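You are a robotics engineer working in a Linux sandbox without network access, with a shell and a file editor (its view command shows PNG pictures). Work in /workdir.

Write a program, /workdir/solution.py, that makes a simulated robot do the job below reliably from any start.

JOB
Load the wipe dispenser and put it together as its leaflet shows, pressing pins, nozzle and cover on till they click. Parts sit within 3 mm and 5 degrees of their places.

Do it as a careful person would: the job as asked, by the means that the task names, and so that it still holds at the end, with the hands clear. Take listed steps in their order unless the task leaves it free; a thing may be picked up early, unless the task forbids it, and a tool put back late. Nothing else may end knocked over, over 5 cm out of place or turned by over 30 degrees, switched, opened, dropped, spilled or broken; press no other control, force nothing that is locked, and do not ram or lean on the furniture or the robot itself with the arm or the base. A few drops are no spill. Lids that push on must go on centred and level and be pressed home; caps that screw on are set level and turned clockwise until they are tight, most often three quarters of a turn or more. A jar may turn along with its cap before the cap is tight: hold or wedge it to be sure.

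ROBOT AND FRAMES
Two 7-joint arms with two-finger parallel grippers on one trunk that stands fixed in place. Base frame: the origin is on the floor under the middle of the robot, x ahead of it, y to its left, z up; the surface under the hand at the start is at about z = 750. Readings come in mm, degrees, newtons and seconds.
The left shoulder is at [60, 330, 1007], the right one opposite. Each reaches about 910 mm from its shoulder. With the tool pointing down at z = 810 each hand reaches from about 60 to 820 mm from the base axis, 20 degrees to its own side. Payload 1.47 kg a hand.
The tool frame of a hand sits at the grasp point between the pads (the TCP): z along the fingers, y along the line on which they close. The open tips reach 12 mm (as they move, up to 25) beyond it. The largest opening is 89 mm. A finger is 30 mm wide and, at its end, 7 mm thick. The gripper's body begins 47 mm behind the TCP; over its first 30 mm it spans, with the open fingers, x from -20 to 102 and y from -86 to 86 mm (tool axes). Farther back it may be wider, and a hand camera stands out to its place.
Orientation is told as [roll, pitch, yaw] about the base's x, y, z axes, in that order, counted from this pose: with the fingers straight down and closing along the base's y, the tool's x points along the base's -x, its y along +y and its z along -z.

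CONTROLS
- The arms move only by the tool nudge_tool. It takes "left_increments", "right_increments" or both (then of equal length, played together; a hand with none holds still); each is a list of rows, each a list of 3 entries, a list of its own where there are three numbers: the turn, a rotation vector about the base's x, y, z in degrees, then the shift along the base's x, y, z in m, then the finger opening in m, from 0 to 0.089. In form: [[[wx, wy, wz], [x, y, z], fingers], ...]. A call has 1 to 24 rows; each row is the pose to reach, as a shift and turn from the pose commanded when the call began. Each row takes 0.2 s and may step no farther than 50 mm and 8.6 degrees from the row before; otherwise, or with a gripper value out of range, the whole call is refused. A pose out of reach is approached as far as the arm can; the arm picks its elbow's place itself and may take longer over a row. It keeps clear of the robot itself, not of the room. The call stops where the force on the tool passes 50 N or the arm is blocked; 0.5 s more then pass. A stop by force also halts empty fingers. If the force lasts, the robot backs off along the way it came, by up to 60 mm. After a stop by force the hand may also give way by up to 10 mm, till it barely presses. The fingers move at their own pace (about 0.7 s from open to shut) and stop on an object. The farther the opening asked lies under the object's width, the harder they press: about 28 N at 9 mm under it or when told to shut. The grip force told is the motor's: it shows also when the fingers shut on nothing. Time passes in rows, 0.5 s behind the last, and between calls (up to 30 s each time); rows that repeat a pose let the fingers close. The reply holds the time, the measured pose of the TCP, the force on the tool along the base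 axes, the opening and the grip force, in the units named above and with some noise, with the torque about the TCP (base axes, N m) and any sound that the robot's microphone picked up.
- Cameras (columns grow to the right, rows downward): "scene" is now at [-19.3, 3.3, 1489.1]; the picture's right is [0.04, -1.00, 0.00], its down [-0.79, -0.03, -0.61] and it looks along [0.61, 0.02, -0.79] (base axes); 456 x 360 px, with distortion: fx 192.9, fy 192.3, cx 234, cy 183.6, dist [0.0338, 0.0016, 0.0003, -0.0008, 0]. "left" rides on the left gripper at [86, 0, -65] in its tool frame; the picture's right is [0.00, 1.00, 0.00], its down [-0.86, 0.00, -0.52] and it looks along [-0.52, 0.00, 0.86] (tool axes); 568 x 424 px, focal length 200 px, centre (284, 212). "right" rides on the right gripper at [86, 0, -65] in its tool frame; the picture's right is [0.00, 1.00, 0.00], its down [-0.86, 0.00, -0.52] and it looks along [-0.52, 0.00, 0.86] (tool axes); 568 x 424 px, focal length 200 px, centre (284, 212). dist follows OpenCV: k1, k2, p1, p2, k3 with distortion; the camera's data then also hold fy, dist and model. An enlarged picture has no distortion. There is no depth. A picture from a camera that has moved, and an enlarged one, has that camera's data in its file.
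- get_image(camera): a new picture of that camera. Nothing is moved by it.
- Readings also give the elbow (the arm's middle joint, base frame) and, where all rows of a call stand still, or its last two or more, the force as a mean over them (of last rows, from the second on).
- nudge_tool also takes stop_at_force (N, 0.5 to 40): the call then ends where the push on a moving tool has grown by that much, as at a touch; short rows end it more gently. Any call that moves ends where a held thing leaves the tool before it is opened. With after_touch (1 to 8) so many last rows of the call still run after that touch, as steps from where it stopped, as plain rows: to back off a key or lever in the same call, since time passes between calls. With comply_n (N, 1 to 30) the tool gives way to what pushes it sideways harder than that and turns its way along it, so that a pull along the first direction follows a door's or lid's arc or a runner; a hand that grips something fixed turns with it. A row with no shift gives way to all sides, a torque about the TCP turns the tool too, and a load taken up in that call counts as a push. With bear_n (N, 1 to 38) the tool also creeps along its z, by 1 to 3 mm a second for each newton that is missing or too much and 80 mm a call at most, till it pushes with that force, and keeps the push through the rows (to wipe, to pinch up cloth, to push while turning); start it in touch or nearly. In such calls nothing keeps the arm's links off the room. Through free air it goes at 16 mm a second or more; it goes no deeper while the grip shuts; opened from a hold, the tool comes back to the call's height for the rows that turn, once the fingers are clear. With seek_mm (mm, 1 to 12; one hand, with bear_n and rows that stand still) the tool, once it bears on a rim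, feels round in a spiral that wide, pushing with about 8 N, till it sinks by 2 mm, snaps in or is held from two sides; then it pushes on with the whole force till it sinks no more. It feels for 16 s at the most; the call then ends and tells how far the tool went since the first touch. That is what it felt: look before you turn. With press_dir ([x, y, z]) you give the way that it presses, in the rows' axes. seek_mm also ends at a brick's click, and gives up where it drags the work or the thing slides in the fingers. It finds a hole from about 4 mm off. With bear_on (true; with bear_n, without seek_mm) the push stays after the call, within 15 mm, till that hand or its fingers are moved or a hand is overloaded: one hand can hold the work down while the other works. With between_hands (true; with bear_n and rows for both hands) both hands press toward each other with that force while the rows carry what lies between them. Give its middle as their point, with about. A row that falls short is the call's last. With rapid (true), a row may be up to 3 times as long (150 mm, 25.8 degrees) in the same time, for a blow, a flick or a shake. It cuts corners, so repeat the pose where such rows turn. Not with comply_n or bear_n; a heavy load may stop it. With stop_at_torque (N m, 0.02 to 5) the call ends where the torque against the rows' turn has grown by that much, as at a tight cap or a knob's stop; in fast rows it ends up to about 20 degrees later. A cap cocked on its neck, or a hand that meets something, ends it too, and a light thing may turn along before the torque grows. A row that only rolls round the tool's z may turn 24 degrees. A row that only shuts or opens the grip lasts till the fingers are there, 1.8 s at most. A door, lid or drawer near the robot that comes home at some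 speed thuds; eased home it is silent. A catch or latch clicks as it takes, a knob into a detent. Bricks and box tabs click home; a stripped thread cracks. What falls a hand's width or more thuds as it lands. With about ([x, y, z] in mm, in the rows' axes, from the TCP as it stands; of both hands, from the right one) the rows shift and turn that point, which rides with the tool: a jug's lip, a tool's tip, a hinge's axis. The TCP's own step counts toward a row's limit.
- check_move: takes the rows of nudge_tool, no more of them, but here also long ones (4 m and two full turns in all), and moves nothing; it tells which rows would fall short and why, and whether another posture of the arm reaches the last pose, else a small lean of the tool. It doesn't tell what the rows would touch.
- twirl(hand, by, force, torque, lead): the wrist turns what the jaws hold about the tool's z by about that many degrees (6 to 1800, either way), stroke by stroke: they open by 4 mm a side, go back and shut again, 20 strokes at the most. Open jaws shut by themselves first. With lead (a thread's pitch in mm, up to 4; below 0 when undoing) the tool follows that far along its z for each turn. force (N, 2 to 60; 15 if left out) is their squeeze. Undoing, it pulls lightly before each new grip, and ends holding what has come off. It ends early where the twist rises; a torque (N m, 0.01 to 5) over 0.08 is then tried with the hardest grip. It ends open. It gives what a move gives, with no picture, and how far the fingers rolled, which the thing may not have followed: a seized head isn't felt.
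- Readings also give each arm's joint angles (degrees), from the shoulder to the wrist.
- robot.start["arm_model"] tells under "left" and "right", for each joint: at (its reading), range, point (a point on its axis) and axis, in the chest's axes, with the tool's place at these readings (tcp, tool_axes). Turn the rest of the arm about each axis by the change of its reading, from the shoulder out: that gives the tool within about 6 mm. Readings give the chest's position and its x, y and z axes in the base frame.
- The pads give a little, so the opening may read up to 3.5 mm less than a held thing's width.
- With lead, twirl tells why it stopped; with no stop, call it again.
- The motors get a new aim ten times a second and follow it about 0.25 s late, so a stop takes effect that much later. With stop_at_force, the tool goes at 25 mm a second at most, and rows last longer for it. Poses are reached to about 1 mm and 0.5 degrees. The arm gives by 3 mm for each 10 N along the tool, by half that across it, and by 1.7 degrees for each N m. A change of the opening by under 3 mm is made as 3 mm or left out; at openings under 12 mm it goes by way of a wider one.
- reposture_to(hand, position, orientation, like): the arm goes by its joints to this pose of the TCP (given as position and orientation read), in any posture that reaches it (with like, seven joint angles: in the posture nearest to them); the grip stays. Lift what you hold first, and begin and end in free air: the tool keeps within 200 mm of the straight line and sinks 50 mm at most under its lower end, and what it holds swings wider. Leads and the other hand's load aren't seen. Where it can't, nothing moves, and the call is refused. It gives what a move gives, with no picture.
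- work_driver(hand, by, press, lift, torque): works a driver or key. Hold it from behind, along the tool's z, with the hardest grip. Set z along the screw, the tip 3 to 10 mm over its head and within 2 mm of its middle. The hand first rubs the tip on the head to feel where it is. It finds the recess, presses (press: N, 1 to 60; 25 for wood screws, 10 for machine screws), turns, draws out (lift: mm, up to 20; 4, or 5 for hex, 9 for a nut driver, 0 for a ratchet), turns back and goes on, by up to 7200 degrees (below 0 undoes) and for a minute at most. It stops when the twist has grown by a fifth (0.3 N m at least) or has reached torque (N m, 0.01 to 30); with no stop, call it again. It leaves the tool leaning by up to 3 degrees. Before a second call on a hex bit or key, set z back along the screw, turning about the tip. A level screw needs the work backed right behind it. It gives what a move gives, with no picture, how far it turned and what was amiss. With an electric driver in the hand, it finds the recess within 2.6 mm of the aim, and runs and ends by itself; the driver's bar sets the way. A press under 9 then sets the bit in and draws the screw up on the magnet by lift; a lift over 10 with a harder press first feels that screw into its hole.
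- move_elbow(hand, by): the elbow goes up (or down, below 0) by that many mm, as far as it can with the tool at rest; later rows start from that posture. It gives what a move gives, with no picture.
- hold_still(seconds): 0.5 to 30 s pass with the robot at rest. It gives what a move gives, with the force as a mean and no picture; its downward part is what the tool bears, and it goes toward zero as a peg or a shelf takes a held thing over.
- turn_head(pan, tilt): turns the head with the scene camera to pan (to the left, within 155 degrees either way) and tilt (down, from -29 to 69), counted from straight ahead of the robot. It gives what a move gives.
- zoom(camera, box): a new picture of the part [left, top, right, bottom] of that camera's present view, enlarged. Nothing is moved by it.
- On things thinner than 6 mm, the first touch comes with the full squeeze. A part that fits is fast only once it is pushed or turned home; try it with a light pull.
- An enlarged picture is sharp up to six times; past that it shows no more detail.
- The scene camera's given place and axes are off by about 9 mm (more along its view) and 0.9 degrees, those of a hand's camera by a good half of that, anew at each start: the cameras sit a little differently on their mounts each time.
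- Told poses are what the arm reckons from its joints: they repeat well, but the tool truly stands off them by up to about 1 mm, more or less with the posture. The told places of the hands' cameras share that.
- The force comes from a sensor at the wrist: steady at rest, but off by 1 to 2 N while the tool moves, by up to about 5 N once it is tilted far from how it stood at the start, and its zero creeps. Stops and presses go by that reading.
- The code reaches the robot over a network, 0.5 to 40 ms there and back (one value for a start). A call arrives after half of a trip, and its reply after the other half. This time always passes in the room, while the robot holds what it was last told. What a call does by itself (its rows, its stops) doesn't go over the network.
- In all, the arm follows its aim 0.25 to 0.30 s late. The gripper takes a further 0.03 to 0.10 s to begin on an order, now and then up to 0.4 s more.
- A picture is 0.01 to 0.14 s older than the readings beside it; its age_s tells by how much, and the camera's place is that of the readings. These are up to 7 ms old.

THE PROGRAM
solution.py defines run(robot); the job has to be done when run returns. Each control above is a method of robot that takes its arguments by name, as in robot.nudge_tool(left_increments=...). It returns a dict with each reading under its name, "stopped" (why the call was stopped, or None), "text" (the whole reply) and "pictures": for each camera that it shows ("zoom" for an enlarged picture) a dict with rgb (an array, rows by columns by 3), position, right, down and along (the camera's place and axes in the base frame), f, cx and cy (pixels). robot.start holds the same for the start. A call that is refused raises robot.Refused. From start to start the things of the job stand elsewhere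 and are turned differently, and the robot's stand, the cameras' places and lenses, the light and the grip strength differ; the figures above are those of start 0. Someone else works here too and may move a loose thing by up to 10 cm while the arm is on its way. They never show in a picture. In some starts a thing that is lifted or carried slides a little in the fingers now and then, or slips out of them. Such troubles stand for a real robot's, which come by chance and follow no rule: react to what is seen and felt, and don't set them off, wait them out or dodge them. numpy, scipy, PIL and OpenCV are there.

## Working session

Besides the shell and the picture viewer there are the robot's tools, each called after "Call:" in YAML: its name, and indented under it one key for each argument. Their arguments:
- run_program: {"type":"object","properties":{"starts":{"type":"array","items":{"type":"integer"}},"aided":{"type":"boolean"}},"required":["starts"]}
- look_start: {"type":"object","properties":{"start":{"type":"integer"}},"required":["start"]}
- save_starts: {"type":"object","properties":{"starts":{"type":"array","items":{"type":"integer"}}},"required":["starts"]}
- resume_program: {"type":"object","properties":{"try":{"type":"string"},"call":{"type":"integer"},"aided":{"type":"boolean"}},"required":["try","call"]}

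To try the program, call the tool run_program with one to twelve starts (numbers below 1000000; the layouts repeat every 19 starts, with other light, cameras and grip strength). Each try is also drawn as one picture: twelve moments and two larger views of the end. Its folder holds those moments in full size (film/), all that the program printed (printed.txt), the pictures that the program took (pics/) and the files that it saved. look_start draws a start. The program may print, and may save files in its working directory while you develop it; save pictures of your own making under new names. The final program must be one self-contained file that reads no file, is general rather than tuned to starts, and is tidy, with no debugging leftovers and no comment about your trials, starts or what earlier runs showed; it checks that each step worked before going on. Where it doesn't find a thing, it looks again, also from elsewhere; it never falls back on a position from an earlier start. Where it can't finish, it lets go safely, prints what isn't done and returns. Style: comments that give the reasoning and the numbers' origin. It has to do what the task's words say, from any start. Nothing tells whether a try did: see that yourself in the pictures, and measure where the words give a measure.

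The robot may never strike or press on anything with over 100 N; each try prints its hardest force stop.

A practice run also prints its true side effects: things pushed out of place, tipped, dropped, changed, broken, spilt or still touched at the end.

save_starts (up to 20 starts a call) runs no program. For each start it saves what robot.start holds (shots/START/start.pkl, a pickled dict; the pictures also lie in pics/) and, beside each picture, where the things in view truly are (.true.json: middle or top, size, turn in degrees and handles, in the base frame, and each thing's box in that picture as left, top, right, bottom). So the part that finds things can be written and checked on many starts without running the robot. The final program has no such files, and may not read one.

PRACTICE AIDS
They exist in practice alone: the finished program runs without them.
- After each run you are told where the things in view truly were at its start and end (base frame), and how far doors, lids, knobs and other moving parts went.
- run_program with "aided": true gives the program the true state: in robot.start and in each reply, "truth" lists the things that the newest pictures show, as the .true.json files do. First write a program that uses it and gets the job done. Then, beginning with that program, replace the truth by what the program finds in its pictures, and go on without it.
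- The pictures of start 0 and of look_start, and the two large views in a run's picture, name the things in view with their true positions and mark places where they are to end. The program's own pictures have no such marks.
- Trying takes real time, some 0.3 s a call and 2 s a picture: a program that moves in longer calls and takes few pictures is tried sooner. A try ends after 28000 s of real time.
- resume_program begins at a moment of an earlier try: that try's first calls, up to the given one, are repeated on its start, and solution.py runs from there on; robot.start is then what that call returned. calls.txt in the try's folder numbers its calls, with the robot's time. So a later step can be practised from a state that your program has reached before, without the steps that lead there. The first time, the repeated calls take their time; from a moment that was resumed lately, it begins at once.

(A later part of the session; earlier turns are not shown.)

```bash
cd /workdir && cat src/g_plan.py src/h_eyes.py
```

```text
# ---------------------------------------------------------------- grasps and plans

class Grasp:
    """A pinch across a part; `tool` is the tool's pose in the part's frame.

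    end: the middle of the fingertips, along the part's x and over its origin.
    tilt: about the line on which they close.  twin: the hand is turned half round.
    play: how much wider than the part they stand on the way in.
    frame: the frame in which these are told, if not the part's own.
    short: how far over its seat the part has to be let go. None if it can't be set in
    with this grasp, which then only serves to lay it down anew."""

    def __init__(self, width, shut, end, tilt, frame=np.eye(4), twin=False, play=16, cost=0.0, short=None):
        self.tool = (frame @ pose((end[0], 0, end[1]), pitch=tilt) @ DOWN
                     @ pose((0, 0, -tip_reach(width)), yaw=180 * twin))
        self.frame, self.width, self.shut, self.wide = frame, width, shut, width + play
        self.short, self.final = short, short is not None
        self.cost = cost + (16 - play) / 4


@lru_cache(maxsize=None)
def grasps(shape):
    """The shape's grasps, cheapest first."""
    def upright(width, shut, low, leans, frames=(np.eye(4),), cost=0, short=0):
        """leans: pairs of a tilt, taken both ways, and how far the fingertips then move aside to
        stay in the case's cut-outs or on the part. Their lowest corner lies `low` over the origin."""
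        return [Grasp(width, shut, (-aside, low + 15 * abs(np.sin(np.radians(tilt)))), tilt, frame,
                      play=play, cost=cost + abs(tilt) / 8 + abs(aside) / 9, short=short)
                for tilt, aside in sorted({(s * t, s * a) for t, a in leans for s in (1, -1)})
                for frame in frames for play in (16, 8)]

    def edges(places, axis):
        """Frames whose z points out of a slab's edge and whose y lies along its thickness."""
        return [pose(at) @ axis @ pose(yaw=yaw) for at in places for yaw in (0, 180)]

    slight, steep = ((0, 0), (10, 5)), ((0, 0), (15, 10), (25, 10))
    # Sponge, wipes and rubber are squeezed with a few newtons only, by aiming just under their width.
    if shape is PAD or shape is REFILL:
        (length, width, height), give, low = shape.size, *((6, 2.5) if shape is PAD else (2.5, 4))
        found = upright(width, width - give, low, slight)
        # One that has fallen may be free only near an end, or stand on an edge.
        found += upright(width, width - give, low, (*steep, (42, 10)),
                         [pose((x, 0, 0)) for x in range(-60, 61, 15)], short=None)
        frames = (edges([(x, width / 2 - 16, height / 2) for x in (-45, 0, 45)], pose(roll=-90))
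                  + edges([(length / 2 - 18, 0, height / 2)], pose(pitch=90) @ pose(yaw=90)))
        found += upright(height, height - give, 0, steep, frames, 4, short=None)
    elif shape is PLATE:
        found = upright(24, 0, 4.5, (*slight, (20, 5)))
        found += upright(68, 0, 4.5, steep, [pose(yaw=90)], 2, short=None)  # its collar from end to end
    elif shape is WINDOW:
        found = upright(4, 0, 46, slight)
        # Lying flat, it is taken across its width with a corner of each finger.
        found += [Grasp(55, 0, (-7.7, 48), -45, pose(yaw=90), play=play, cost=2, short=26) for play in (16, 8)]
        # To lay it down anew, also from above either way, or by a side edge.
        for width, yaw in ((55, 90), (59, 0)):
            frames = [pose((0, -2, 29.5), roll=-90) @ pose(yaw=yaw + a) @ pose((x, 0, 0))
                      for a in (0, 180) for x in (0, -14, 14)]
            found += upright(width, 0, 0.4, slight, frames, short=None)
        found += upright(4, 0, 0, steep, edges([(15, 0, 29.5)], pose(pitch=90)), 3, short=None)
    elif shape is LID:
        found = upright(48, 0, 13.5, steep, [pose(yaw=yaw) for yaw in range(0, 180, 15)])
    elif shape is NOZZLE:
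        found = upright(38, 33, 9.5, steep, short=3) + upright(38, 33, 5, [(45, 3)], short=None)
    elif shape is COVER:
        found = upright(18, 0, 15.5, steep, short=3) + upright(48, 0, 3, [(45, 3)], short=None)
    else:
        # A pin lies with its x axis down, 8 mm over the ground. To go in, it is held by the head
        # with fingers that lean by 30 to 45 degrees, and so keep off both the ground and the lid.
        found = [Grasp(16, 0, end, tilt, play=play, cost=cost, short=10) for play in (16, 8)
                 for end, tilt, cost in (((-4.6, 15), -37, 0), ((-3.2, 15), -45, 0.5), ((-5.7, 15), -30, 1))]
        # Standing on its head, it is taken by the shank, at an angle that lets it be laid down.
        found += [Grasp(7.2, 0, end, tilt, twin=tilt < -135, play=play, cost=1)
                  for play in (16, 8) for end, tilt in (((5, 3), -125), ((-1, 6), -145))]
        # Lying, it can also be taken from above: across the head or from end to end. Between
        # case and rack that takes leaning fingers, and the pin near one of their corners.
        leans = ((0, 0), (0, 10), (0, 13), (15, 4), (15, 12), (30, 7), (30, 13), (42, 8), (42, 13))
        for width, along, yaws, cost in ((16, 20.5, (0, 180), 0), (27, 13.5, (90, -90), 1),
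                                         (18, 20.5, (22, -22, 158, -158), 5)):
            frames = [pose((8, 0, along), pitch=-90) @ pose(yaw=yaw) for yaw in yaws]
            found += upright(width, 0, 0.7, leans, frames, cost, short=None)
        shank = [pose((8, 0, along), pitch=-90) @ pose(yaw=yaw) for yaw in (0, 180) for along in (-0.5, -7)]
        found += upright(7.2, 0, 0.7, [(0, 0), (20, 0)], shank, 2, short=None)
    return sorted(found, key=lambda grasp: grasp.cost)


def alike(shape, T):
    """The poses in which a part looks the same as at T. A round one that leans, or lies,
    gets one with its x axis pointing downhill."""
    if shape is WINDOW and T[2, 2] < 0.9:
        return [T @ end @ pose(yaw=yaw) for end in (pose(), pose((0, 0, 59), roll=180)) for yaw in (0, 180)]
    if not shape.round:
        return [T, T @ pose(yaw=180)]
    spin = heading(-T[2, :2])
    lying = abs(T[2, 2]) < 0.3
    return [T @ pose(yaw=spin + step) for step in range(0, 1 if lying else 360, 15)]


def topples(shape, grasp):
    """A slab that is held by its faces can't be laid flat, only stood aslant and let topple."""
    return shape in SLABS and grasp.width == shape.size.min()


def resting(shape, grasp):
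    """How a part is turned when it is laid down."""
    if topples(shape, grasp):
        return pose(roll=25) @ inverse(grasp.frame)
    return {PIN: pose(pitch=90), WINDOW: pose(roll=90)}.get(shape, pose())


HOVER = 100  # from how far back along the tool a part is first looked at


class Planner:
    """Chooses among arms, grasps and the poses in which a part is alike."""

    def __init__(self, scene):
        self.scene = scene
        self.failed = []  # (arm, tool pose) pairs that came to nothing, and aren't tried again

    def best(self, arm, poses, openings, but, enough, rise, back=0):
        """Of these tool poses the one with the most room and the easiest reach: (score, pose).

        The hand must be able to come from `back` along its own axis, and to `rise` straight up.
        More room than `enough` counts no more. None if no pose is free."""
        found, most = None, -np.inf
        solved = [(arm.chain.solve(T), T) for T in poses if T[2, 2] < -0.4 and not any(
            a is arm and max(map(norm, offset(T, F))) < 6 for a, F in self.failed)]
        for joints, T in sorted(solved, key=lambda pair: -arm.chain.ease(pair[0])):
            bonus = min(arm.chain.ease(joints), 30) / 8
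            if bonus < 0 or enough + bonus <= most:
                break
            room = min(self.scene.room(arm, T, joints, opening, but, skim=True) for opening in openings)
            if room < 0.5 or min(room, enough) + bonus <= most:
                continue
            way = [raised(T, rise), T @ pose((0, 0, -back))]
            if min(arm.chain.ease(arm.chain.solve(W, joints)) for W in way) < 0:
                continue
            way += [raised(T, 25)] + [T @ pose((0, 0, -d)) for d in (12, 30, 60) if d < back]
            room = min(room, enough, *(self.scene.room(arm, W, joints, max(openings), but, skim=True)
                                       for W in way))
            if room >= 0.5 and room + bonus > most:
                found, most = (room + bonus, T), room + bonus
        return found

    def to_take(self, arm, part, grasp, T=None):
        poses = [A @ grasp.tool for A in alike(part.shape, part.pose if T is None else T)]
        return self.best(arm, poses, (grasp.wide, grasp.width), [part], 6, 60, HOVER)

    def to_put(self, arm, part, tool, width, T):
        """How to let go of a part at T; `tool` is the tool's pose in the part's frame."""
        return self.best(arm, [A @ tool for A in alike(part.shape, T)], (width, width + 8), [part], 3, 72)

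    def choose(self, parts, goal, arms=None):
        """The best (part, arm, grasp, tool pose) to pick with: one that also brings the part to
        goal if there is any, else one to lay it down anew."""
        arms = arms or self.scene.arms
        puts = {}
        for direct in (True, False):
            found, most = None, -np.inf
            for grasp, arm, part in itertools.product(grasps(parts[0].shape), arms, parts):
                # The hand on the part's side of the board has the shorter way.
                cost = grasp.cost + norm((part.middle - arm.chain.shoulder)[1]) / 300
                if (direct and not grasp.final) or 9.75 + 6.75 * direct - cost <= most:
                    continue
                if direct and (arm, grasp) not in puts:
                    puts[arm, grasp] = self.to_put(arm, part, grasp.tool, grasp.width, raised(goal, grasp.short))
                put = puts[arm, grasp] if direct else (0,)
                take = put and 9.75 + put[0] - cost > most and self.to_take(arm, part, grasp)
                if take and take[0] + put[0] - cost > most:
                    found, most = (part, arm, grasp, take[1]), take[0] + put[0] - cost
            if found:
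                return found
        return None

    def to_touch(self, part, point, shift=(0, 0, 0)):
        """The arm and the tool pose that put the shut fingertips on a point, free to move on by shift."""
        scene = self.scene
        poses = [pose(point, yaw=yaw) @ DOWN @ pose((0, 0, -tip_reach(0))) for yaw in range(0, 360, 20)]
        for arm in sorted(scene.arms, key=lambda a: a is not scene.active):
            free = [T for T in poses if not np.any(shift) or all(
                self.best(arm, [moved(T, k * shift)], (0,), [part], 1, 60) for k in (1, 0.5))]
            if found := self.best(arm, free, (0,), [part], 6, 60):
                return arm, found[1]
        return None

    def to_drag(self, part):
        """How to draw a part into the open by its top: (arm, tool pose, shift), or None."""
        scene, shape = self.scene, part.shape
        others = scene.things([part])

        def space(shift):
            return gap(apply(moved(part.pose, shift), shape.skin), others, 60)

        def worth(shift):
            return space(shift) + min(scene.inset(part.middle + shift), 50) - norm(shift) / 8

        shifts = [pose(yaw=yaw)[:3, 0] * way for yaw in range(0, 360, 30) for way in (35, 70, 110)]
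        shifts = [shift for shift in shifts if scene.inset(part.middle + shift) > 20 and all(
            space(k * shift) > min(space(0 * UP), 3) - 1.5 for k in np.linspace(0.1, 1, 10))]
        for shift in sorted(shifts, key=worth, reverse=True)[:6]:
            # The lid's middle is open.
            for along in ((0, 40, -40) if shape.span > 60 else (0,))[shape is LID:]:
                point = apply(part.pose, shape.middle + (along, 0, 0))
                point[2] += 100 * (1 - shape.crossing(part.pose, point + 100 * UP, point[None], 0.1)[0])
                if touch := self.to_touch(part, point, shift):
                    return (*touch, shift)
        return None

    def stopover(self, arm, part, grasp, goal):
        """A tool pose at which to lay the held part on the board, so that it can be taken to goal
        from there; failing that, any free one."""
        scene, shape, tool, width = self.scene, part.shape, inverse(part.local), grasp.width
        rest = resting(shape, grasp)
        if shape is PIN:  # spun so that the fingers stand level on either side
            tool = pose(yaw=-heading(tool[:2, 2])) @ tool
        finals = [g for g in grasps(shape) if g.final and g.wide == g.width + 16][:6]
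        finals = [(a, g) for a in scene.arms for g in finals
                  if self.to_put(a, part, g.tool, g.width, raised(goal, g.short))]
        margin = shape.span + 15
        places = grid(np.arange(-240, 241, 40), np.linspace(margin - 160, 160 - margin, 7)).reshape(-1, 3)
        places = sorted(apply(scene.board, places), key=lambda at: norm((at - part.middle)[:2]))
        spare = None
        for at in [at for at in places if gap(at[None] + 8 * UP, scene.things(), 200) > margin + 20][:14]:
            for yaw in range(0, 360, 360 if shape.round and shape is not PIN else 30):
                T = pose(yaw=yaw) @ rest
                T = settle(shape, moved(T, at + 50 * UP - apply(T, shape.middle)), -UP, scene.ground())
                # Fingers that reach under the part keep it that much off the ground.
                drop = max(at[2] + 0.3 - apply(T @ tool, finger_points(round(width + 8)))[:, 2].min(), 0)
                put = self.to_put(arm, part, tool, width, raised(T, drop))
                if put and (topples(shape, grasp)
                            or any((self.to_take(a, part, g, T) or (0,))[0] > 7 for a, g in finals)):
                    return put[1]
                spare = put[1] if put and spare is None else spare
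        if spare is None:
            raise Retry(f'there is no place to lay the {shape.name} down')
        return spare


# The leaflet's order, with each part's seat in the case's frame. Pad, refills and plate
# stack on the floor; the lid's ribs reach 6 mm, pins 16 mm and the nozzle's plug 8 mm down.
STEPS = [(PAD, pose((0, 0, CASE_FLOOR))), (REFILL, pose((0, 0, CASE_FLOOR + 10))),
         (REFILL, pose((0, 0, CASE_FLOOR + 26))), (PLATE, pose((0, 0, CASE_FLOOR + 42))),
         (WINDOW, pose((0, GROOVE, CASE_FLOOR))), (WINDOW, pose((0, -GROOVE, CASE_FLOOR))),
         (LID, pose((0, 0, CASE_TOP - 6))), *[(PIN, pose((*hole, LID_TOP - 16))) for hole in HOLES],
         (NOZZLE, pose((0, 0, COLLAR_TOP - 8))), (COVER, pose((0, 0, COLLAR_TOP)))]
STANDING = {PIN: 11.5, NOZZLE: 4.5, COVER: 6}  # the parts that click, and how high they stand till then
# ---------------------------------------------------------------- looking around

def around(shape, T, margin):
    """The corners of a box round the shape, `margin` mm wider on each side."""
    corners = np.array(list(itertools.product((-1, 1), repeat=3)))
    return apply(T, shape.middle + corners * (shape.size / 2 + margin))


class Eyes:
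    """Takes the hand cameras where they are needed, and keeps the scene up to date."""

    def __init__(self, scene):
        self.scene = scene
        self.sighting = None  # the first shot of the case, and its pose in that camera's frame
        self.doubts = []  # (shape, point): where a part was lost sight of
        self.hints = []  # (support, shape, point): where one showed, but in no usual pose
        self.rounds = 0  # surveys that left something missing

    def go(self, arm, T):
        """Moves an arm to T. Only one is out at a time."""
        scene = self.scene
        if scene.active not in (None, arm):
            scene.travel(scene.active, scene.active.rest)
        scene.active = arm
        scene.travel(arm, T)

    def view(self, arm, point, distance, yaws, tilts):
        """Aims the camera at a point, from the first free one of these sides. False if none is."""
        side = np.sign(arm.chain.shoulder[1])
        for tilt, yaw in itertools.product(tilts, yaws):
            T = view_pose(point, distance, side * yaw, tilt)
            if self.scene.room_at(arm, T) > 10:
                self.go(arm, T)
                return True
        return False

    def overlook(self, point, distance, yaw, tilts=(12, -5, 28, -22, 40)):
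        """A shot of the surroundings of a point from above, by the nearer free hand, or None."""
        for arm in sorted(self.scene.arms, key=lambda a: (bool(a.held), norm(a.chain.shoulder - point))):
            if self.view(arm, point, distance, yaw + np.array([0, 20, 50, 80, 130]), tilts):
                return arm.look(point + 0.6 * distance * grid((-1, 1), (-1, 1)).reshape(-1, 3))
        return None

    def fit_case(self, shot, T, turns=(0,)):
        """Fits the case in a shot of a camera that may sit up to 18 mm off along its view."""
        sight = shot.camera[:3, 3] - apply(T, CASE.middle)
        best = (T, 0.0)
        for turn, depth in itertools.product(turns, (0, -6, 6, -12, 12, -18, 18)):
            guess = moved(T, depth * sight / norm(sight), turn * UP)
            best = max(best, fit(CASE, guess, [shot], (30, 30, 30, 1, 1, 8), shift=22, reach=4),
                       key=lambda result: result[1])
            if best[1] > 0.9:
                break
        mark(shot, CASE, *best)  #DEV
        return best

    def find_case(self):
        """Looks for the empty case from high above. The board lies under its first place."""
        scene, arm = self.scene, self.scene.arms[0]
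        for x, y, yaw in ((480, 30, 25), (560, 100, 90), (480, -100, 150)):
            below = pose((x, y, TABLE_TOP + BOARD_THICKNESS), yaw=-90)
            if not self.view(arm, below[:3, 3], 470, (yaw, yaw + 20), (12, -5, 28)):
                continue
            for at, yaw in spots(arm.look(), CASE, below, level(1000, 600)):
                T = pose((*at[:2], below[2, 3]), yaw=yaw)
                shot = arm.look(around(CASE, T, 35))
                T, share = self.fit_case(shot, T, (0, -10, 10))
                if share > 0.7:
                    # The case looks the same from both ends; its y is taken to point forward.
                    T = T if T[0, 1] > 0 else T @ pose(yaw=180)
                    scene.case = Part(CASE, levelled(T, below[2, 3]))
                    scene.parts = [scene.case]
                    if self.sighting is None:
                        self.sighting = (shot, inverse(shot.camera) @ T)
                        scene.board = scene.case.pose @ inverse(CASE_ON_BOARD)
                    return
        raise Retry('the case is not to be seen')

    def calibrate(self, arm):
        """The cameras sit some millimetres off their told places, more than the fits allow.
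        Six slanting views of the case from all round show by how much."""
        views, case = [], self.scene.case
        for yaw, tilts in ((25, (-25, -12, 35)), (70, (-22, 35, -10)), (110, (25, 12, -10)),
                           (150, (-22, 40, 28)), (195, (40, 28, -10)), (235, (-22, 35, 12))):
            if self.view(arm, case.middle, 240, (yaw,), tilts):
                shot = arm.look(around(CASE, case.pose, 22))
                T, share = self.fit_case(shot, case.pose)
                if share > 0.7:
                    views.append((shot, T))
        if len(views) >= 4:
            T, scatter = calibrate(arm, views)
            log('calibrated', arm.side, len(views), T, scatter, inverse(MOUNT) @ arm.mount)  #DEV
            if scatter < 0.5:
                return T
        arm.mount = MOUNT
        raise Retry(f'the {arm.side} camera does not see the case clearly')

    def prepare(self):
        scene = self.scene
        for arm in scene.arms:
            scene.travel(arm, arm.rest)
        self.find_case()
        left, right = (self.calibrate(arm) for arm in scene.arms)
        if norm(offset(left, right)[0]) > 5:
            raise Retry('the case was moved')
        scene.case.put(moved(left, *np.divide(offset(left, right), 2)))
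        shot, seen = self.sighting
        first = levelled(shot.camera @ seen, scene.case.pose[2, 3])
        stayed = norm(offset(first, scene.case.pose)[0]) < 6
        log('first sighting', first, stayed)  #DEV
        scene.board = (scene.case.pose if stayed else first) @ inverse(CASE_ON_BOARD)

    def top_shot(self, arm):
        top = self.scene.lid or self.scene.case
        return arm.look(around(top.shape, top.pose, 8), [(arm.held.shape, arm.held.pose)] if arm.held else [])

    def track(self, shots, shift=5):
        """Measures anew where the case stands: by its rim or, once that is on, by the lid."""
        scene = self.scene
        top = scene.lid or scene.case
        seat = inverse(scene.case.pose) @ top.pose
        T, share = fit(top.shape, levelled(scene.case.pose, scene.board[2, 3]) @ seat, shots,
                       (5, 5, 1.5, 0.2, 0.2, 3), scene.things([top, scene.case]), shift=shift)
        for shot in shots: mark(shot, top.shape, T, share)  #DEV
        log('track', T @ inverse(seat), share, len(shots))  #DEV
        if share > 0.6:
            scene.case.put(T @ inverse(seat))
        return share > 0.6

    def retrieve_case(self):
        """Finds the case after it has been moved."""
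        scene = self.scene
        top, last = scene.lid or scene.case, scene.case.pose
        frame = raised(scene.board, top.pose[2, 3] - last[2, 3])
        for yaw in (25, 110, 200):
            shot = self.overlook(top.middle, 330, yaw)
            for at, turn in spots(shot, top.shape, frame, level(900, 400)) if shot else ():
                turn += 180 * (angle(pose(yaw=turn)[:3, 0], last[:3, 0]) > 90)
                for doubt in (0, -7, 7):
                    scene.case.put(pose((*at[:2], last[2, 3]), yaw=turn + doubt))
                    if self.track([shot], 20) and self.track([self.top_shot(shot.arm)]):
                        return
            scene.case.put(last)
        raise Retry('the case is not to be seen')

    def doubt(self, part, radius=0.0):
        """Forgets a part and the loose ones round it; the next survey begins there."""
        self.doubts.append((part.shape, part.middle))
        gone = [part] + [p for p in self.scene.loose() if norm(p.middle - part.middle) < radius]
        self.scene.parts = [p for p in self.scene.parts if p not in gone]

    def survey(self, wanted, step):
        """Looks on till the loose parts are all known: `wanted` lists their shapes.
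        step: the shape and seat of the part that is next to go in."""
        scene = self.scene
        doubts, self.doubts, self.hints = self.doubts, [], []
        for shape, point in doubts:
            self.scan(wanted, (*apply(inverse(scene.board), point)[:2], 280, 25), step)
            self.hunt(wanted, shape, point)
        places = [(200, -20, 370, 25), (-200, -20, 370, 25), (0, -110, 300, 90), (0, 130, 300, 200),
                  *[(x, y, 270, 120) for x in (310, 130, -130, -310) for y in (-110, 90)]]
        if scene.active is scene.arms[0]:
            places[:2] = places[1::-1]
        for place in places:
            self.scan(wanted, place)
        for _, shape, point in sorted(self.hints, key=lambda hint: -hint[0])[:3]:
            self.hunt(wanted, shape, point)
        if self.missing(wanted) and step[0] in self.missing(wanted) and self.rounds:
            self.hunt(wanted, step[0], scene.case.middle)
        self.rounds += bool(self.missing(wanted))

    def missing(self, wanted):
        """The plate comes first: in part or as a whole it can pass for a window or a refill."""
        shapes = [s for s in dict.fromkeys(wanted) if len(self.scene.loose(s)) < wanted.count(s)]
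        return sorted(shapes, key=lambda s: (s is not PLATE, -s.span))

    def register(self, shape, T):
        scene = self.scene
        if gap(apply(T, [shape.middle]), [(p.shape, p.pose) for p in scene.parts], 5) > 1.5:
            scene.parts.append(Part(shape, T))
            log('found', shape.name, T)  #DEV

    def scan(self, wanted, place, step=(None, None)):
        """Seeks the missing parts in their usual poses, from over a place (x, y, distance, yaw)."""
        if not self.missing(wanted):
            return
        x, y, distance, yaw = place
        # Other sides give other glare and show what stood hidden.
        shot = self.overlook(apply(self.scene.board, (x, y, 0)), distance, (yaw + 70 * self.rounds) % 210)
        for shape in self.missing(wanted) if shot else ():
            found = self.in_seats(shot, shape, step[1] if shape is step[0] else None)
            if shape is not WINDOW or PLATE not in self.missing(wanted):
                found = itertools.chain(found, self.on_ground(shot, shape))
            for T in found:
                self.register(shape, T)
                if shape not in self.missing(wanted):
                    break

    def in_seats(self, shot, shape, seat):
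        """The poses of windows in their holder, and of a part that has fallen into its seat."""
        scene = self.scene
        places = [(scene.board @ slot, SLOTTED) for slot in WINDOWS_ON_BOARD if shape is WINDOW]
        if seat is not None:
            places.append((scene.case.pose @ raised(seat, STANDING.get(shape, 0)), (5, 5, 4, 4, 4, 8)))
        for T, slack in places:
            if shot.inside(shot.project(around(shape, T, 0))[0]).all():
                close = shot.arm.look(around(shape, T, 12))
                T, share = fit(shape, T, [close], slack, scene.things(), shift=5, axes=T[:3, :3])
                mark(close, shape, T, share)  #DEV
                log('slot', T, share)  #DEV
                if share > 0.7:
                    yield T

    def on_ground(self, shot, shape):
        """The poses of parts that lie on the board, on the table or over the edge between them."""
        scene = self.scene
        known = [(p.shape, p.pose) for p in scene.parts] + [(LEAFLET, scene.board @ LEAFLET_ON_BOARD)]
        for at, yaw in spots(shot, shape, scene.board, GROUND, known):
            T, share = locate(scene, shape, shot, at, yaw, scene.screens())
            mark(shot, shape, T, share)  #DEV
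            if 0.4 < share < 0.9:  # an enlarged picture settles the doubt
                close = shot.arm.look(around(shape, T, 15))
                T, share = locate(scene, shape, close, at, heading(T[:3, 0]), scene.screens())
                mark(close, shape, T, share)  #DEV
            log('spot', shape.name, T, share)  #DEV
            if share > (0.7 if self.rounds else 0.8):
                yield T
            else:
                self.hints.append((share, shape, at))

    def hunt(self, wanted, shape, point):
        """Seeks a missing part in any pose near a point: from above, and slanting from two sides."""
        if shape not in self.missing(wanted):
            return
        point = np.array([*point[:2], self.scene.board[2, 3] + 35])
        shots = [self.overlook(point, 250, (yaw + 70 * self.rounds) % 210, tilts)
                 for yaw, tilts in ((25, (-14, 38, -5)), (115, (-14, 38, 28)), (115, (12, 28, -5)))]
        shots = [shot for shot in shots if shot]
        T, share = discover(self.scene, shape, shots, point) if len(shots) > 1 else (None, 0.0)
        log('hunt', shape.name, point, T, share, len(shots))  #DEV
        hunted(self.scene, shape, shots, point, T, share)  #DEV
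        if share > 0.7:
            self.register(shape, T)
```

```bash
cd /workdir && cat src/i_job.py; cat vw.py t_spot.py t_dbg.py t_plan.py t_rand.py; cat lg.sh tr.sh ed.py v.py
```

```text
# ---------------------------------------------------------------- the job

TRIES = 8
# Where to try a part, in steps of its play along the case's x and y, while it finds no way in.
PROBES = [(0, 0), (0, 0), (0, 1), (0, -1), (1, 0), (-1, 0), (1, 1), (-1, -1), (1, -1), (-1, 1)]


def seated(shape, T, seat):
    """Whether a part at T is in its seat, or needs only a push from above to get there."""
    shift = offset(seat, T)[0]
    lean, swing = angle(T[:3, 2], UP), angle(T[:3, 0], seat[:3, 0])
    if shape in STANDING:
        return norm(shift[:2]) < 2.5 and lean < 10 and shift[2] < STANDING[shape] + 3
    return (norm(shift[:2]) < 2.8 and lean < 3.5 and min(swing, 180 - swing) < 4
            and shift[2] < {WINDOW: 35}.get(shape, 3))


class Job:
    def __init__(self, robot):
        self.arms = [Arm(robot, side) for side in ('left', 'right')]
        self.scene = Scene(self.arms)
        self.eyes, self.planner = Eyes(self.scene), Planner(self.scene)
        self.todo = list(STEPS)
        self.placed = None  # the part of the present step, once it is let go at its seat

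    @property
    def carrier(self):
        return next((arm for arm in self.arms if arm.held), None)

    def survey(self):
        wanted = [shape for shape, _ in self.todo]
        for part in (self.placed, self.carrier and self.carrier.held):
            if part:
                wanted.remove(part.shape)
        self.eyes.survey(wanted, self.todo[0])

    # ------------------------------------------------------------ taking and letting go

    def sight(self, arm, part, earlier=()):
        """Measures a loose part anew in an enlarged shot, together with earlier ones."""
        shape, T, others = part.shape, part.pose, self.scene.screens([part])
        shot = arm.look(around(shape, T, 6 if earlier else 14))
        lean = angle(T[:3, 2], UP) % 90
        slack, axes = (TIPPED if 2 < lean < 88 else LEVEL), np.eye(3)
        if shape is WINDOW and T[2, 2] > 0.98:
            slack, axes = SLOTTED, levelled(T, 0)[:3, :3]
        if earlier:  # two views tell the height as well
            slack = np.maximum(slack, (0, 0, 1.5, 0, 0, 0))
            T, share = fit(shape, T, [shot, *earlier], slack, others, 2, axes=axes)
        else:
            T, share = fit(shape, T, [shot], slack, others, shift=8, axes=axes)
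            if share < 0.7:
                at = apply(T, shape.middle + 6 * (shape is PIN) * UP)
                T, share = max((T, share), locate(self.scene, shape, shot, at, heading(T[:3, 0]), others),
                               key=lambda result: result[1])
        mark(shot, shape, T, share)  #DEV
        log('near' if earlier else 'far', T, share)  #DEV
        if share < 0.5:
            self.eyes.doubt(part)
            raise Retry(f'the {shape.name} is not where it was')
        part.put(T)
        return shot

    def pick(self, parts, goal):
        """Takes one of the parts, if possible so that it can go straight to goal."""
        plan = self.planner.choose(parts, goal)
        for _ in range(3):
            if plan is None:
                self.drag(parts)
                raise Retry(f'the {parts[0].shape.name} lies where the fingers do not fit')
            part, arm, grasp, T = plan
            log('pick', part.shape.name, arm.side, T @ DOWN, grasp.width, grasp.wide, grasp.short)  #DEV
            arm.order = grasp.wide
            self.planner.failed.append((arm, T))  # till the hand has got there
            self.eyes.go(arm, T @ pose((0, 0, -HOVER)))
            self.planner.failed.pop()
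            far, planned = self.sight(arm, part), T
            plan = self.planner.choose([part], goal, [arm])
            if plan and norm(offset(planned, plan[3])[1]) < 20:
                part, arm, grasp, T = plan
                break
            plan = plan or self.planner.choose(parts, goal)
        else:
            raise Retry(f'no grasp on the {part.shape.name} holds good at a close look')
        arm.order = grasp.wide
        self.eyes.go(arm, T @ pose((0, 0, -28)))
        hold = inverse(part.pose) @ T
        self.sight(arm, part, [far])
        T = part.pose @ hold
        self.planner.failed.append((arm, T))
        arm.align(T @ pose((0, 0, -20)), 1.0)
        for _ in range(2):  # the force reading alone may end a move, as it is 1 to 2 N off
            if arm.feel(offset(arm.aim, T)[0], 3, 4.0) and norm(offset(arm.tool, T)[0]) > 1.5:
                log('touch at pick', offset(arm.tool, T)[0])  #DEV
                continue
            break
        if norm(offset(arm.tool, T)[0]) > 3:
            self.eyes.doubt(part, 150)
            raise Retry(f'the fingers met something beside the {part.shape.name}')
        arm.grip(grasp.shut)
        log('gripped', arm.opening, arm.squeeze, offset(arm.tool, T)[0])  #DEV
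        if not max(grasp.width - 5, grasp.shut + 1) < arm.opening < grasp.width + 3:
            arm.grip(grasp.wide)
            self.eyes.doubt(part)
            raise Retry(f'the fingers missed the {part.shape.name}')
        self.planner.failed.pop()
        # The fingers draw the part to their middle and square; along them it stays as it lay.
        shift, turn = offset(np.eye(4), inverse(arm.tool) @ T)
        arm.taken = pose(shift * (1, 0, 1), pitch=turn[1]) @ inverse(grasp.tool)
        part.holder, part.local = arm, arm.taken
        arm.held, arm.grasp = part, grasp
        arm.glide(raised(arm.aim, 40), 10)
        return arm

    def drag(self, parts):
        """Draws one of the parts into the open: at 4 N the rubber fingertips hold it better
        than the board does. In any case the parts are then looked for anew."""
        plan = next(((part, *way) for part in parts if (way := self.planner.to_drag(part))), None)
        if plan:
            part, arm, T, shift = plan
            log('drag', part.shape.name, part.pose, shift)  #DEV
            arm.order = 0
            self.eyes.go(arm, raised(T, 60))
            self.sight(arm, part)
            arm.glide(raised(T, 25))
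            if arm.feel(-30 * UP, 1.5, 2):
                arm.play([arm.aim] * 2 + line(arm.aim, moved(arm.aim, shift), 6), bear_n=4)
                arm.aim = arm.tool
                part.put(moved(part.pose, shift))
            arm.glide(raised(arm.aim, 70), 15)
        for part in parts:
            self.eyes.doubt(part)
        self.planner.failed = []

    def in_hand(self, arm):
        """Measures how the part lies between the fingers: it may have slid, or swung about them."""
        part, shape = arm.held, arm.held.shape
        shot = arm.look(around(shape, part.pose, 10))
        slack, swings = (1, 1, 2, 1, 2.5, 1), (0, -10, 10, -20, 20)
        if shape in (PAD, NOZZLE):
            shape = shape.squashed(part.local[1, :3], arm.opening / arm.grasp.width)
        elif arm.grasp.width == WINDOW.size[1]:  # seen edge on, it shows no more than a slide
            slack, swings = (0.3, 0.15, 4, 0.15, 0.3, 0.15), (0,)
        pinch = pose((0, 0, tip_reach(arm.opening) - 6))
        best, most = None, 0.45
        for swing, slide in itertools.product(swings, (0, 4, 8)):
            guess = arm.tool @ pinch @ pose(pitch=swing) @ inverse(pinch) @ arm.taken
            T, share = fit(shape, raised(guess, -slide), [shot], slack, axes=arm.tool[:3, :3])
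            if share - 0.1 * bool(swing) > most + 0.03:
                best, most = T, share - 0.1 * bool(swing)
            if most > 0.9:
                break
        if best is not None:
            mark(shot, part.shape, best, most)  #DEV
            part.put(best, arm)
        log('in hand', apply(part.local, shape.middle) - apply(arm.taken, shape.middle), offset(arm.taken, part.local)[1], most)  #DEV

    def release(self, arm, play=8):
        part, arm.held = arm.held, None
        part.put(part.pose)
        arm.grip(max(arm.grasp.width + play, 14))
        arm.glide(raised(arm.aim, 70), 15)

    def lay_down(self, arm, goal):
        """Lays the held part on a free place of the board, ready to be taken to goal."""
        part, shape = arm.held, arm.held.shape
        self.in_hand(arm)
        T = self.planner.stopover(arm, part, arm.grasp, goal)
        self.eyes.go(arm, raised(T, 30))
        if arm.feel(-30 * UP, 3) and arm.tool[2, 3] - T[2, 3] > 6:
            for other in self.scene.loose():
                if norm(other.middle - part.middle) < 200:
                    self.eyes.doubt(other)
            raise Retry(f'something lies where the {shape.name} was to go')
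        if topples(shape, arm.grasp):
            self.release(arm, 60)
            self.eyes.doubt(part)
            return
        self.release(arm)
        # It comes to rest on the side that is lowest.
        down = part.pose[:3, 1 if shape is WINDOW else 2]
        level = down * (1, 1, 0) if shape is PIN else np.sign(down[2]) * UP
        T = moved(part.pose, turn=np.cross(down, level) / max(norm(np.cross(down, level)), 1e-9) * angle(down, level))
        part.put(settle(shape, T, -UP, self.scene.ground()))
        log('staged', part.pose)  #DEV

    # ------------------------------------------------------------ setting in

    def insert(self, arm, seat):
        """Sets the held part in at its seat. False if that can't be done with the present hold."""
        scene, eyes = self.scene, self.eyes
        part, shape, short = arm.held, arm.held.shape, arm.grasp.short
        rim = {PIN: LID_TOP, NOZZLE: COLLAR_TOP, COVER: COLLAR_TOP + 9}.get(shape, CASE_TOP) - seat[2, 3]
        play = {WINDOW: 0.8, PIN: 1.5}.get(shape, 2.0)  # what clearance and chamfers forgive
        # From this height over its seat on, a part is guided and can be let go.
        enough = {WINDOW: 35, PAD: 8, REFILL: 8, PLATE: 8}.get(shape, rim - 2.5)

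        def target(height, probe=(0, 0)):
            return scene.case.pose @ moved(seat, (*np.multiply(probe, play), height)) @ inverse(part.local)

        def plan(seats):
            """Of these seats, which are alike, the one that the hand gets to best."""
            tools = [scene.case.pose @ raised(S, short + 2) @ inverse(part.local) for S in seats]
            put = self.planner.best(arm, tools, (arm.grasp.width, arm.grasp.width + 8), [part], 3, 70)
            return put and next((S,) for S, T in zip(seats, tools) if T is put[1])

        for probe in PROBES:
            if not (chosen := plan(alike(shape, seat))):
                return False
            seat = chosen[0]
            # Seen from two heights with the hand turned as it will be, the seat and the part
            # share the errors of camera and arm, which then cancel. The first look is from as
            # steeply above as the arm allows.
            looks = [moved(target(rim + up), -target(0)[:3, 0] * (aside, aside, 0))
                     for up, aside in ((70, 40), (34, 40), (20, 40), (34, 0), (12, 0))[shape is not PIN:]]
            eyes.go(arm, next((T for T in looks if scene.room_at(arm, T) > 4), looks[-1]))
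            self.in_hand(arm)
            shots = [eyes.top_shot(arm)]
            if not eyes.track(shots):
                eyes.retrieve_case()
                continue
            if not plan([seat]):
                continue
            arm.glide(target(rim + 10))
            self.in_hand(arm)
            if shape in (WINDOW, *STANDING):
                eyes.track(shots + [eyes.top_shot(arm)], 0)
            arm.align(target(rim + 4, probe), 0.4 * play)
            log('aligned', probe, offset(arm.tool, target(rim + 4, probe))[0])  #DEV
            height = self.lower(arm, target(0)[2, 3], short, rim, enough)
            if height < enough:
                self.release(arm, 20 if shape is PIN else 8)  # a pin may sway
                stands = shape in STANDING or (shape is WINDOW and height > 2)
                part.put(scene.case.pose @ raised(seat, height * stands), scene.case)
                self.placed = part
                return True
            arm.glide(raised(arm.aim, rim + 10 - height), 10)
        return False

    def lower(self, arm, home, short, rim, enough):
        """Lowers the held part by touch; returns how far it then is over its seat.

        home is the tool's height with the part in its seat. Under the rim, rubbing may end
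        a move early, so it goes on with a little more force."""
        arm.clicks = 0
        for force in (3, 5, 8):
            try:
                arm.feel((home + (short or -3.5) - arm.tool[2, 3]) * UP, 2, force)
            except Slipped:
                if arm.tool[2, 3] - home > enough:
                    raise
                break
            height = arm.tool[2, 3] - home
            log('lowered', arm.held.shape.name, bool(arm.stopped), height, arm.force)  #DEV
            if height < short + (0.7 if arm.grasp.short == 10 else 2.5) or (force > 3 and height > rim - 2):
                break
        return arm.tool[2, 3] - home

    def lose(self, part):
        """Forgets where a part is; it will be looked for where it was last."""
        self.eyes.doubt(part)
        self.placed = None

    def check(self, arm, seat):
        """Looks whether the part that was let go stands in its seat: from where the hand is,
        and, if that leaves a doubt, from other sides."""
        scene, part = self.scene, self.placed
        for yaw in (None, 25, 115, 205):
            if yaw is not None:
                if not self.eyes.view(arm, part.middle, 200, (yaw, yaw + 30), (-14, 38, 12)):
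                    continue
            if part.shape is LID:  # it hides the case's rim, and may have drawn the case along
                scene.lid = part
                self.eyes.track([self.eyes.top_shot(arm)])
                scene.lid = None
            shot = arm.look(around(part.shape, part.pose, 10))
            T, share = fit(part.shape, part.pose, [shot], (2, 2, 1.5, 3, 3, 3), scene.things([part]), shift=4)
            mark(shot, part.shape, T, share)  #DEV
            log('check', inverse(scene.case.pose) @ T, share, 'off', *offset(part.pose, T))  #DEV
            if share > 0.65 and seated(part.shape, T, scene.case.pose @ seat):
                return T
        self.lose(part)
        raise Retry(f'the {part.shape.name} does not sit right')

    def press(self, part, seat):
        """Presses a part down with the shut fingertips: till it clicks, or, if it has no click,
        till it is felt to stand on its seat."""
        shape = part.shape
        home = apply(self.scene.case.pose @ seat, shape.size[2] * UP)[2] + tip_reach(0)
        if not (found := self.planner.to_touch(part, apply(part.pose, (shape.size[2] + 8) * UP))):
            raise Retry(f'the {shape.name} cannot be reached')
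        arm, over = found
        arm.order = 0
        self.eyes.go(arm, raised(over, 10))
        arm.align(over, 0.8)
        zero = arm.force
        arm.feel((home - 2 - over[2, 3]) * UP, 2)
        touch, before = arm.tool, 0.0
        outward = (over[:3, 3] - arm.chain.shoulder) * (1, 1, 0)
        for _ in range(40):
            push, height = arm.force - zero, arm.tool[2, 3] - home
            clicked = sum(a.clicks for a in self.arms) > 0
            log('press', height, push, offset(touch, arm.tool)[0][:2], clicked)  #DEV
            if push[2] > (41 if shape in STANDING else 12) or height < -4:
                break
            if clicked and height < 1.5 and push[2] > (15 if height < 0.5 else 22):
                break
            # Under load the arm gives way outward, by 0.27 mm a newton, and would tip the part.
            aside = (0.6 * offset(arm.tool, touch)[0] + push / 8
                     - 0.27 * max(push[2] - before, 0) * outward / norm(outward))
            before = push[2]
            arm.play([moved(arm.aim, (*aside[:2], -2))] * 3)
        arm.follow(line(arm.aim, arm.tool, 10) + line(arm.tool, raised(over, 40)))
        part.put(self.scene.case.pose @ raised(seat, height * (height > 2)), self.scene.case)
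        if height < -2.5:
            self.lose(part)
            raise Retry(f'the {shape.name} is not in its seat')
        self.check(arm, seat)
        if height > 2:
            raise Retry(f'the {shape.name} does not go home')

    def step(self):
        """Does the first of the steps that are still to do, going on from where it has got to."""
        shape, seat = self.todo[0]
        for _ in range(5):
            goal = self.scene.case.pose @ seat
            if self.eyes.doubts or not (self.placed or self.carrier or self.scene.loose(shape)):
                self.survey()
            for part in self.scene.loose(shape):
                if seated(shape, part.pose, goal):  # it has fallen into place
                    part.put(part.pose, self.scene.case)
                    self.placed = part
            if self.placed:
                break
            if not (self.carrier or self.scene.loose(shape)):
                raise Retry(f'no {shape.name} is to be seen')
            arm = self.carrier or self.pick(self.scene.loose(shape), goal)
            if arm.grasp.final and self.insert(arm, seat):
                seen = self.check(arm, seat)
                if shape in STANDING:  # it may lean in its hole, and is pressed where it stands
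                    self.placed.put(seen, self.scene.case)
            else:
                self.lay_down(arm, goal)
        if not self.placed:
            raise Retry(f'the {shape.name} does not go in')
        if shape in STANDING or (shape is WINDOW and self.placed.local[2, 3] > seat[2, 3] + 1):
            self.press(self.placed, seat)
        if shape is LID:
            self.scene.lid = self.placed
        self.placed = None
        for arm in self.arms:
            arm.clicks = 0
        self.todo.pop(0)

    def secure(self):
        """A pin that lies at the board's edge, or beside the board, may roll off the table at
        the first jolt. It is laid in a safe place before anything else is touched."""
        goal = self.scene.case.pose @ next(seat for shape, seat in STEPS if shape is PIN)
        if not self.carrier:
            self.survey()
        for _ in range(4):
            risky = [p for p in self.scene.loose(PIN) if abs(p.pose[2, 2]) < 0.7
                     and self.scene.inset(apply(p.pose, 21 * UP)) < 12]
            if not (risky or self.carrier):
                break
            self.lay_down(self.carrier or self.pick(risky, goal), goal)

    # ------------------------------------------------------------ keeping at it

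    def recover(self, trouble):
        arm = self.scene.active
        if arm is None:
            return
        if isinstance(trouble, Slipped):
            arm = self.carrier
            self.lose(arm.held)
            arm.held = None
        arm.aim = arm.tool
        arm.play(line(arm.aim, raised(arm.aim, max(TABLE_TOP + 190 - arm.aim[2, 3], 0)), 15))

    def persist(self, action):
        """Does the action, starting anew after each trouble."""
        trouble = None
        for _ in range(TRIES):
            try:
                if trouble:
                    self.recover(trouble)
                return action()
            except Retry as error:
                trouble = error
                log('RETRY', trouble)  #DEV
        raise trouble
import sys,pickle,glob,importlib
from lib import *
import lib
from pk import sheet
SH={v.name:v for v in vars(lib).values() if isinstance(v,Shape)}
class FA: pass
def loadrun(run):
    d=sorted(glob.glob(f'/workdir/runs/{run}*/shots.pkl'))[-1]
    return pickle.load(open(d,'rb'))
def mkshot(p,mount=None):
    a=FA(); a.tool=p['tool']; a.mount=p['mount'] if mount is None else mount; a.side=p['side']
    rgb=cv2.imdecode(p['jpg'],1)
    scr=[(fingers(round(p['opening'])) if n=='fingers' else SH[n],T) for n,T in p['screens']]
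    s=Shot(dict(rgb=rgb,f=p['f'],cx=p['cx'],cy=p['cy']),a,scr); s.raw=rgb; s.p=p
    return s
def draw(shot,items,others=(),label=''):
    im=(255*(shot.raw/255)**0.75).astype(np.uint8).copy()
    for sh,T in items:
        e=Edges(shot,sh,T,others)
        if len(e.uv)==0: continue
        g,st=e.search(0.9); good=(np.abs(g)<np.maximum(0.5*e.scale,1))&(st>EDGE_MIN)
        for (u,v),g in zip(e.uv,good): cv2.circle(im,(int(u*16-8),int(v*16-8)),14,(0,255,0) if g else (255,0,0),-1,cv2.LINE_AA,4)
    cv2.putText(im,label,(3,18),0,0.6,(255,255,0),2)
    return im
if __name__=='__main__':
    D=loadrun(sys.argv[1])['shots']; sel=sys.argv[2]
    if sel.startswith('c'):
        a,b=map(int,sel[1:].split(':')); idx=[i for i,p in enumerate(D) if a<=p['call']<=b]
    else: idx=eval(f'list(range(len(D)))[{sel}]') if ':' in sel else eval(f'[{sel}]')
    ims=[]
    for i in idx:
        p=D[i]; s=mkshot(p); last={}
        for n,T,q in p['marks']: last[(n,tuple((T[:3,3]/15).round()))]=(n,T,q)
        ims.append(draw(s,[(SH[n],T) for n,T,q in last.values()],label='%d c%d %s %s'%(i,p['call'],p['side'][0],' '.join('%.2f'%q for _,_,q in last.values() if q is not None))))
    cols=int(sys.argv[3]) if len(sys.argv)>3 else 4
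    sheet(ims,cols=min(cols,len(ims)),scale=float(sys.argv[4]) if len(sys.argv)>4 else 0.7)
import glob,re,json,numpy as np,collections,sys
from lib import *
NAME={'lid':'dispenser lid'}
SH={v.name:v for v in globals().values() if isinstance(v,Shape)}
R=collections.defaultdict(list)
for d in sorted(glob.glob('runs/*/log.txt')):
    if not any(p in d for p in sys.argv[1:]): continue
    st=int(re.search(r'start(\d+)',d)[1]); tr=json.load(open(f'shots/{st%19}/pics/000_scene.true.json'))['things']
    for l in open(d):
        if ' pick ' in l: break
        m=re.match(r'\s*(\d+) spot (.*) \[(.*) \| (.*)\] (.*)',l)
        if not m: continue
        sh=SH[m[2]]; T=pose([float(x) for x in m[3].split()],*[float(x) for x in m[4].split()]); c=apply(T,sh.middle)
        e=min([norm(c-x['centre']) for x in tr if x['name']==NAME.get(m[2],m[2])] or [999])
        R[m[2],'true' if e<4 else 'near' if e<25 else 'false'].append((float(m[5]),st,int(m[1])))
for k in sorted(R):
    v=sorted(R[k],reverse=k[1]!='true'); print(k,len(v),' '.join('%.2f(%d:%d)'%x for x in v[:7]))
import sys,pickle
from lib import *
import lib
SH={v.name:v for v in vars(lib).values() if isinstance(v,Shape)}
def load(run,k):
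    import glob
    path=sorted(glob.glob(f'/workdir/runs/{run}*'))[-1]
    st=pickle.load(open(f'{path}/state{k:02d}.pkl','rb')); first=pickle.load(open(f'{path}/state00.pkl','rb'))['start']
    class R: start=first
    job=Job(R); sc=job.scene
    for a,d in zip(job.arms,st['arms']):
        a.__dict__.update(d); side=np.sign(a.chain.shoulder[1]); a.tool=a.aim=pose((350, side * 350, 1040), yaw=side * 60) @ DOWN
    sc.board=st['board']
    for n,T,inside in st['parts']:
        p=Part(SH[n],T); sc.parts.append(p)
        if n=='case': sc.case=p
        if inside: p.holder=sc.case
        if inside and n=='lid': sc.lid=p
    job.todo=job.todo[k:]
    return job
from vw import *
import json,time
NAME={'dispenser lid':LID,'weight plate':PLATE,'wipe refill':REFILL,'moisture pad':PAD,'nozzle cover':COVER,'nozzle':NOZZLE,'corner pin':PIN,'side window':WINDOW}
def fail(): raise Retry("nograsp")
def world(st):
    start=pickle.load(open(f'shots/{st}/start.pkl','rb')); r=FA(); r.start=start
    arms=[Arm(r,s) for s in('left','right')]
    for a in arms: a.tool=a.aim=a.rest
    tr=json.load(open(f'shots/{st}/pics/000_scene.true.json'))['things']
    b=[x for x in tr if 'board' in x['name']][0]['centre']
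    sc=Scene(arms); sc.board=pose((b[0],b[1],762),yaw=-90); case=sc.case=Part(CASE,sc.board@CASE_ON_BOARD); sc.parts=[case]
    for x in tr:
        sh=NAME.get(x['name'])
        if not sh: continue
        A=pose(yaw=x['yaw']); c=np.array(x['centre'])
        if sh is PIN: A=pose(pitch=x['tilt'],yaw=x['yaw'])
        elif x['tilt']>2: A=moved(A,turn=(0,x['tilt']*np.sign(c[0]-b[0]),0))
        sc.parts.append(Part(sh,moved(A,c-apply(A,sh.middle))))
        if sh is not WINDOW and sh is not PAD: sc.parts[-1].put(settle(sh,sc.parts[-1].pose,-UP,sc.ground()))
    return sc,case
if __name__=='__main__':
  for st in map(int,sys.argv[1:]):
    sc,case=world(st); pl=Planner(sc); out=[]; t0=time.time()
    for sh,seat in STEPS:
        goal=case.pose@seat; o=sh.name.split()[-1][:3]+':'; t1=time.time()
        try:
          for k in range(3):
            part,arm,g,T=pl.choose(sc.loose(sh),goal) or fail()
            o+=arm.side[0]+('%.0f'%g.cost if g.cost else '')+'(%.0f)'%(pl.to_take(arm,part,g)[0])
            A=T@inverse(g.tool); keep=arm.tool; arm.tool=T; part.put(A,arm)
            if g.final and pl.to_put(arm,part,g.tool,g.width,raised(goal,g.short)): arm.tool=keep; break
            arm.tool=pl.stopover(arm,part,g,goal); P=part.pose
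            if sh is PIN: P=pose(P[:3,3],pitch=90,yaw=heading(P[:3,2]))
            part.put(settle(sh,P,-UP,sc.ground())); arm.tool=keep; o+='>'
          else: o+='LOOP'
        except Retry as e: o+='FAIL '+str(e); part=([p for p in sc.parts if p.shape is sh and p.holder is not case])[0]
        part.put(case.pose@seat,case); out.append(o+('[%.0fs]'%(time.time()-t1) if time.time()-t1>5 else ''))
    print(st,'%.0fs'%(time.time()-t0),' '.join(out),flush=True)
from t_plan import *
def rnd(seed):
    g=np.random.default_rng(seed); sc,case=world(seed%19)
    bx,by=g.choice([405,455,505,555,605]),g.choice([-40,10,60,110])
    old=sc.board; sc.board=pose((bx,by,762),yaw=-90); case.put(sc.board@CASE_ON_BOARD)
    sc.parts=[case]
    sh=[REFILL,PLATE,LID,NOZZLE,COVER,PIN,PAD][seed%7]
    for _ in range(100):
        lx=g.uniform(-330,330); ly=-160+g.uniform(-15,40); A=sc.board@pose((lx,ly,0),yaw=g.uniform(0,360))
        if sh is PIN: A=A@pose(pitch=90)
        tilt=0
        if ly<-160 and sh is not PIN:
            tilt={REFILL:15,PAD:15,PLATE:22,LID:14,NOZZLE:30,COVER:26}[sh]; A=moved(A,turn=(0,-tilt,0))
        A=settle(sh,A,-UP,sc.ground())
        if gap(apply(A,sh.skin),sc.things(),20)>10: break
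    p=Part(sh,A); sc.parts.append(p)
    return sc,case,p,tilt
if __name__=='__main__':
  bad=0
  for seed in range(int(sys.argv[1]),int(sys.argv[2])):
    sc,case,part,tilt=rnd(seed); pl=Planner(sc); sh=part.shape; m0=part.middle; y0=heading(part.pose[:3,0])
    seat=[s for x,s in STEPS if x is sh][-1]; goal=case.pose@seat; o=''
    try:
      for k in range(3):
        part,arm,g,T=pl.choose([part],goal) or fail()
        o+=arm.side[0]+'%.0f'%g.cost
        A=T@inverse(g.tool); keep=arm.tool; arm.tool=T; part.put(A,arm)
        if g.final and pl.to_put(arm,part,g.tool,g.width,raised(goal,g.short)): break
        arm.tool=pl.stopover(arm,part,g,goal); P=part.pose
        if sh is PIN: P=pose(P[:3,3],pitch=90,yaw=heading(P[:3,2]))
        part.put(settle(sh,P,-UP,sc.ground())); arm.tool=keep; o+='>'
      else: o+='LOOP'
    except Retry as e: o+='FAIL '+str(e)
    if 'FAIL' in o or 'LOOP' in o: bad+=1; print(seed,sh.name,m0.round(),round(y0),tilt,sc.board[:2,3],o,flush=True)
  print('bad',bad)
#!/bin/bash
# lg.sh RUN [from to] : log without the move trace
f=$(ls -d /workdir/runs/$1*/log.txt | tail -1)
if [ -n "$2" ]; then awk -v a=$2 -v b=${3:-99999} '$1+0>=a && $1+0<=b || $1+0==0' $f | cut -c1-${W:-170}; else grep -v '     \. ' $f | cut -c1-${W:-150}; fi
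#!/bin/bash
# tr.sh RUN from to : compact trace
f=$(ls -d /workdir/runs/$1*/log.txt | tail -1)
awk -v a=$2 -v b=$3 '$1+0>=a && $1+0<=b' $f | sed -E 's/      \. / /; s/\{.stop_at_force.: /f/; s/\((right|left) hand\)//; s/the force on the tool changed.*measured one/touch/; s/the force on the tool changed.*$/touch/; s/; the commanded pose.*one//; s/stopped in row/stop/; s/ +/ /g' | { if [ -z "$Q" ]; then sed -E 's/ q \[[^]]*\]//'; else cat; fi; } | cut -c1-${W:-150}
def sub(f,a,b,n=1):
    f='/workdir/src/'+f if '/' not in f and f[1]=='_' and f[0] in 'abcdefghij' else f
    s=open(f).read(); assert s.count(a)>=1,(f,a[:80]); open(f,'w').write(s.replace(a,b) if n==0 else s.replace(a,b,n))
def between(f,a,b,new):
    f='/workdir/src/'+f
    s=open(f).read(); i=s.index(a); j=s.index(b,i) if b else len(s); open(f,'w').write(s[:i]+new+s[j:])
import sys; sys.path.insert(0,'/workdir')
from vw import *
ims=[]
for a in sys.argv[3:]:
    run,cs=a.split(':'); D=loadrun(run)['shots']
    for c in map(int,cs.split(',')):
        for i,p in enumerate(D):
            if p['call']==c:
                s=mkshot(p); last={}
                for n,T,q in p['marks']: last[(n,tuple((T[:3,3]/15).round()))]=(n,T,q)
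                ims.append(draw(s,[(SH[n],T) for n,T,q in last.values()],label='%s c%d %s'%(run[-2:],p['call'],' '.join('%.2f'%q for _,_,q in last.values() if q is not None))))
sheet(ims,cols=min(int(sys.argv[1]),len(ims)),scale=float(sys.argv[2]))
```

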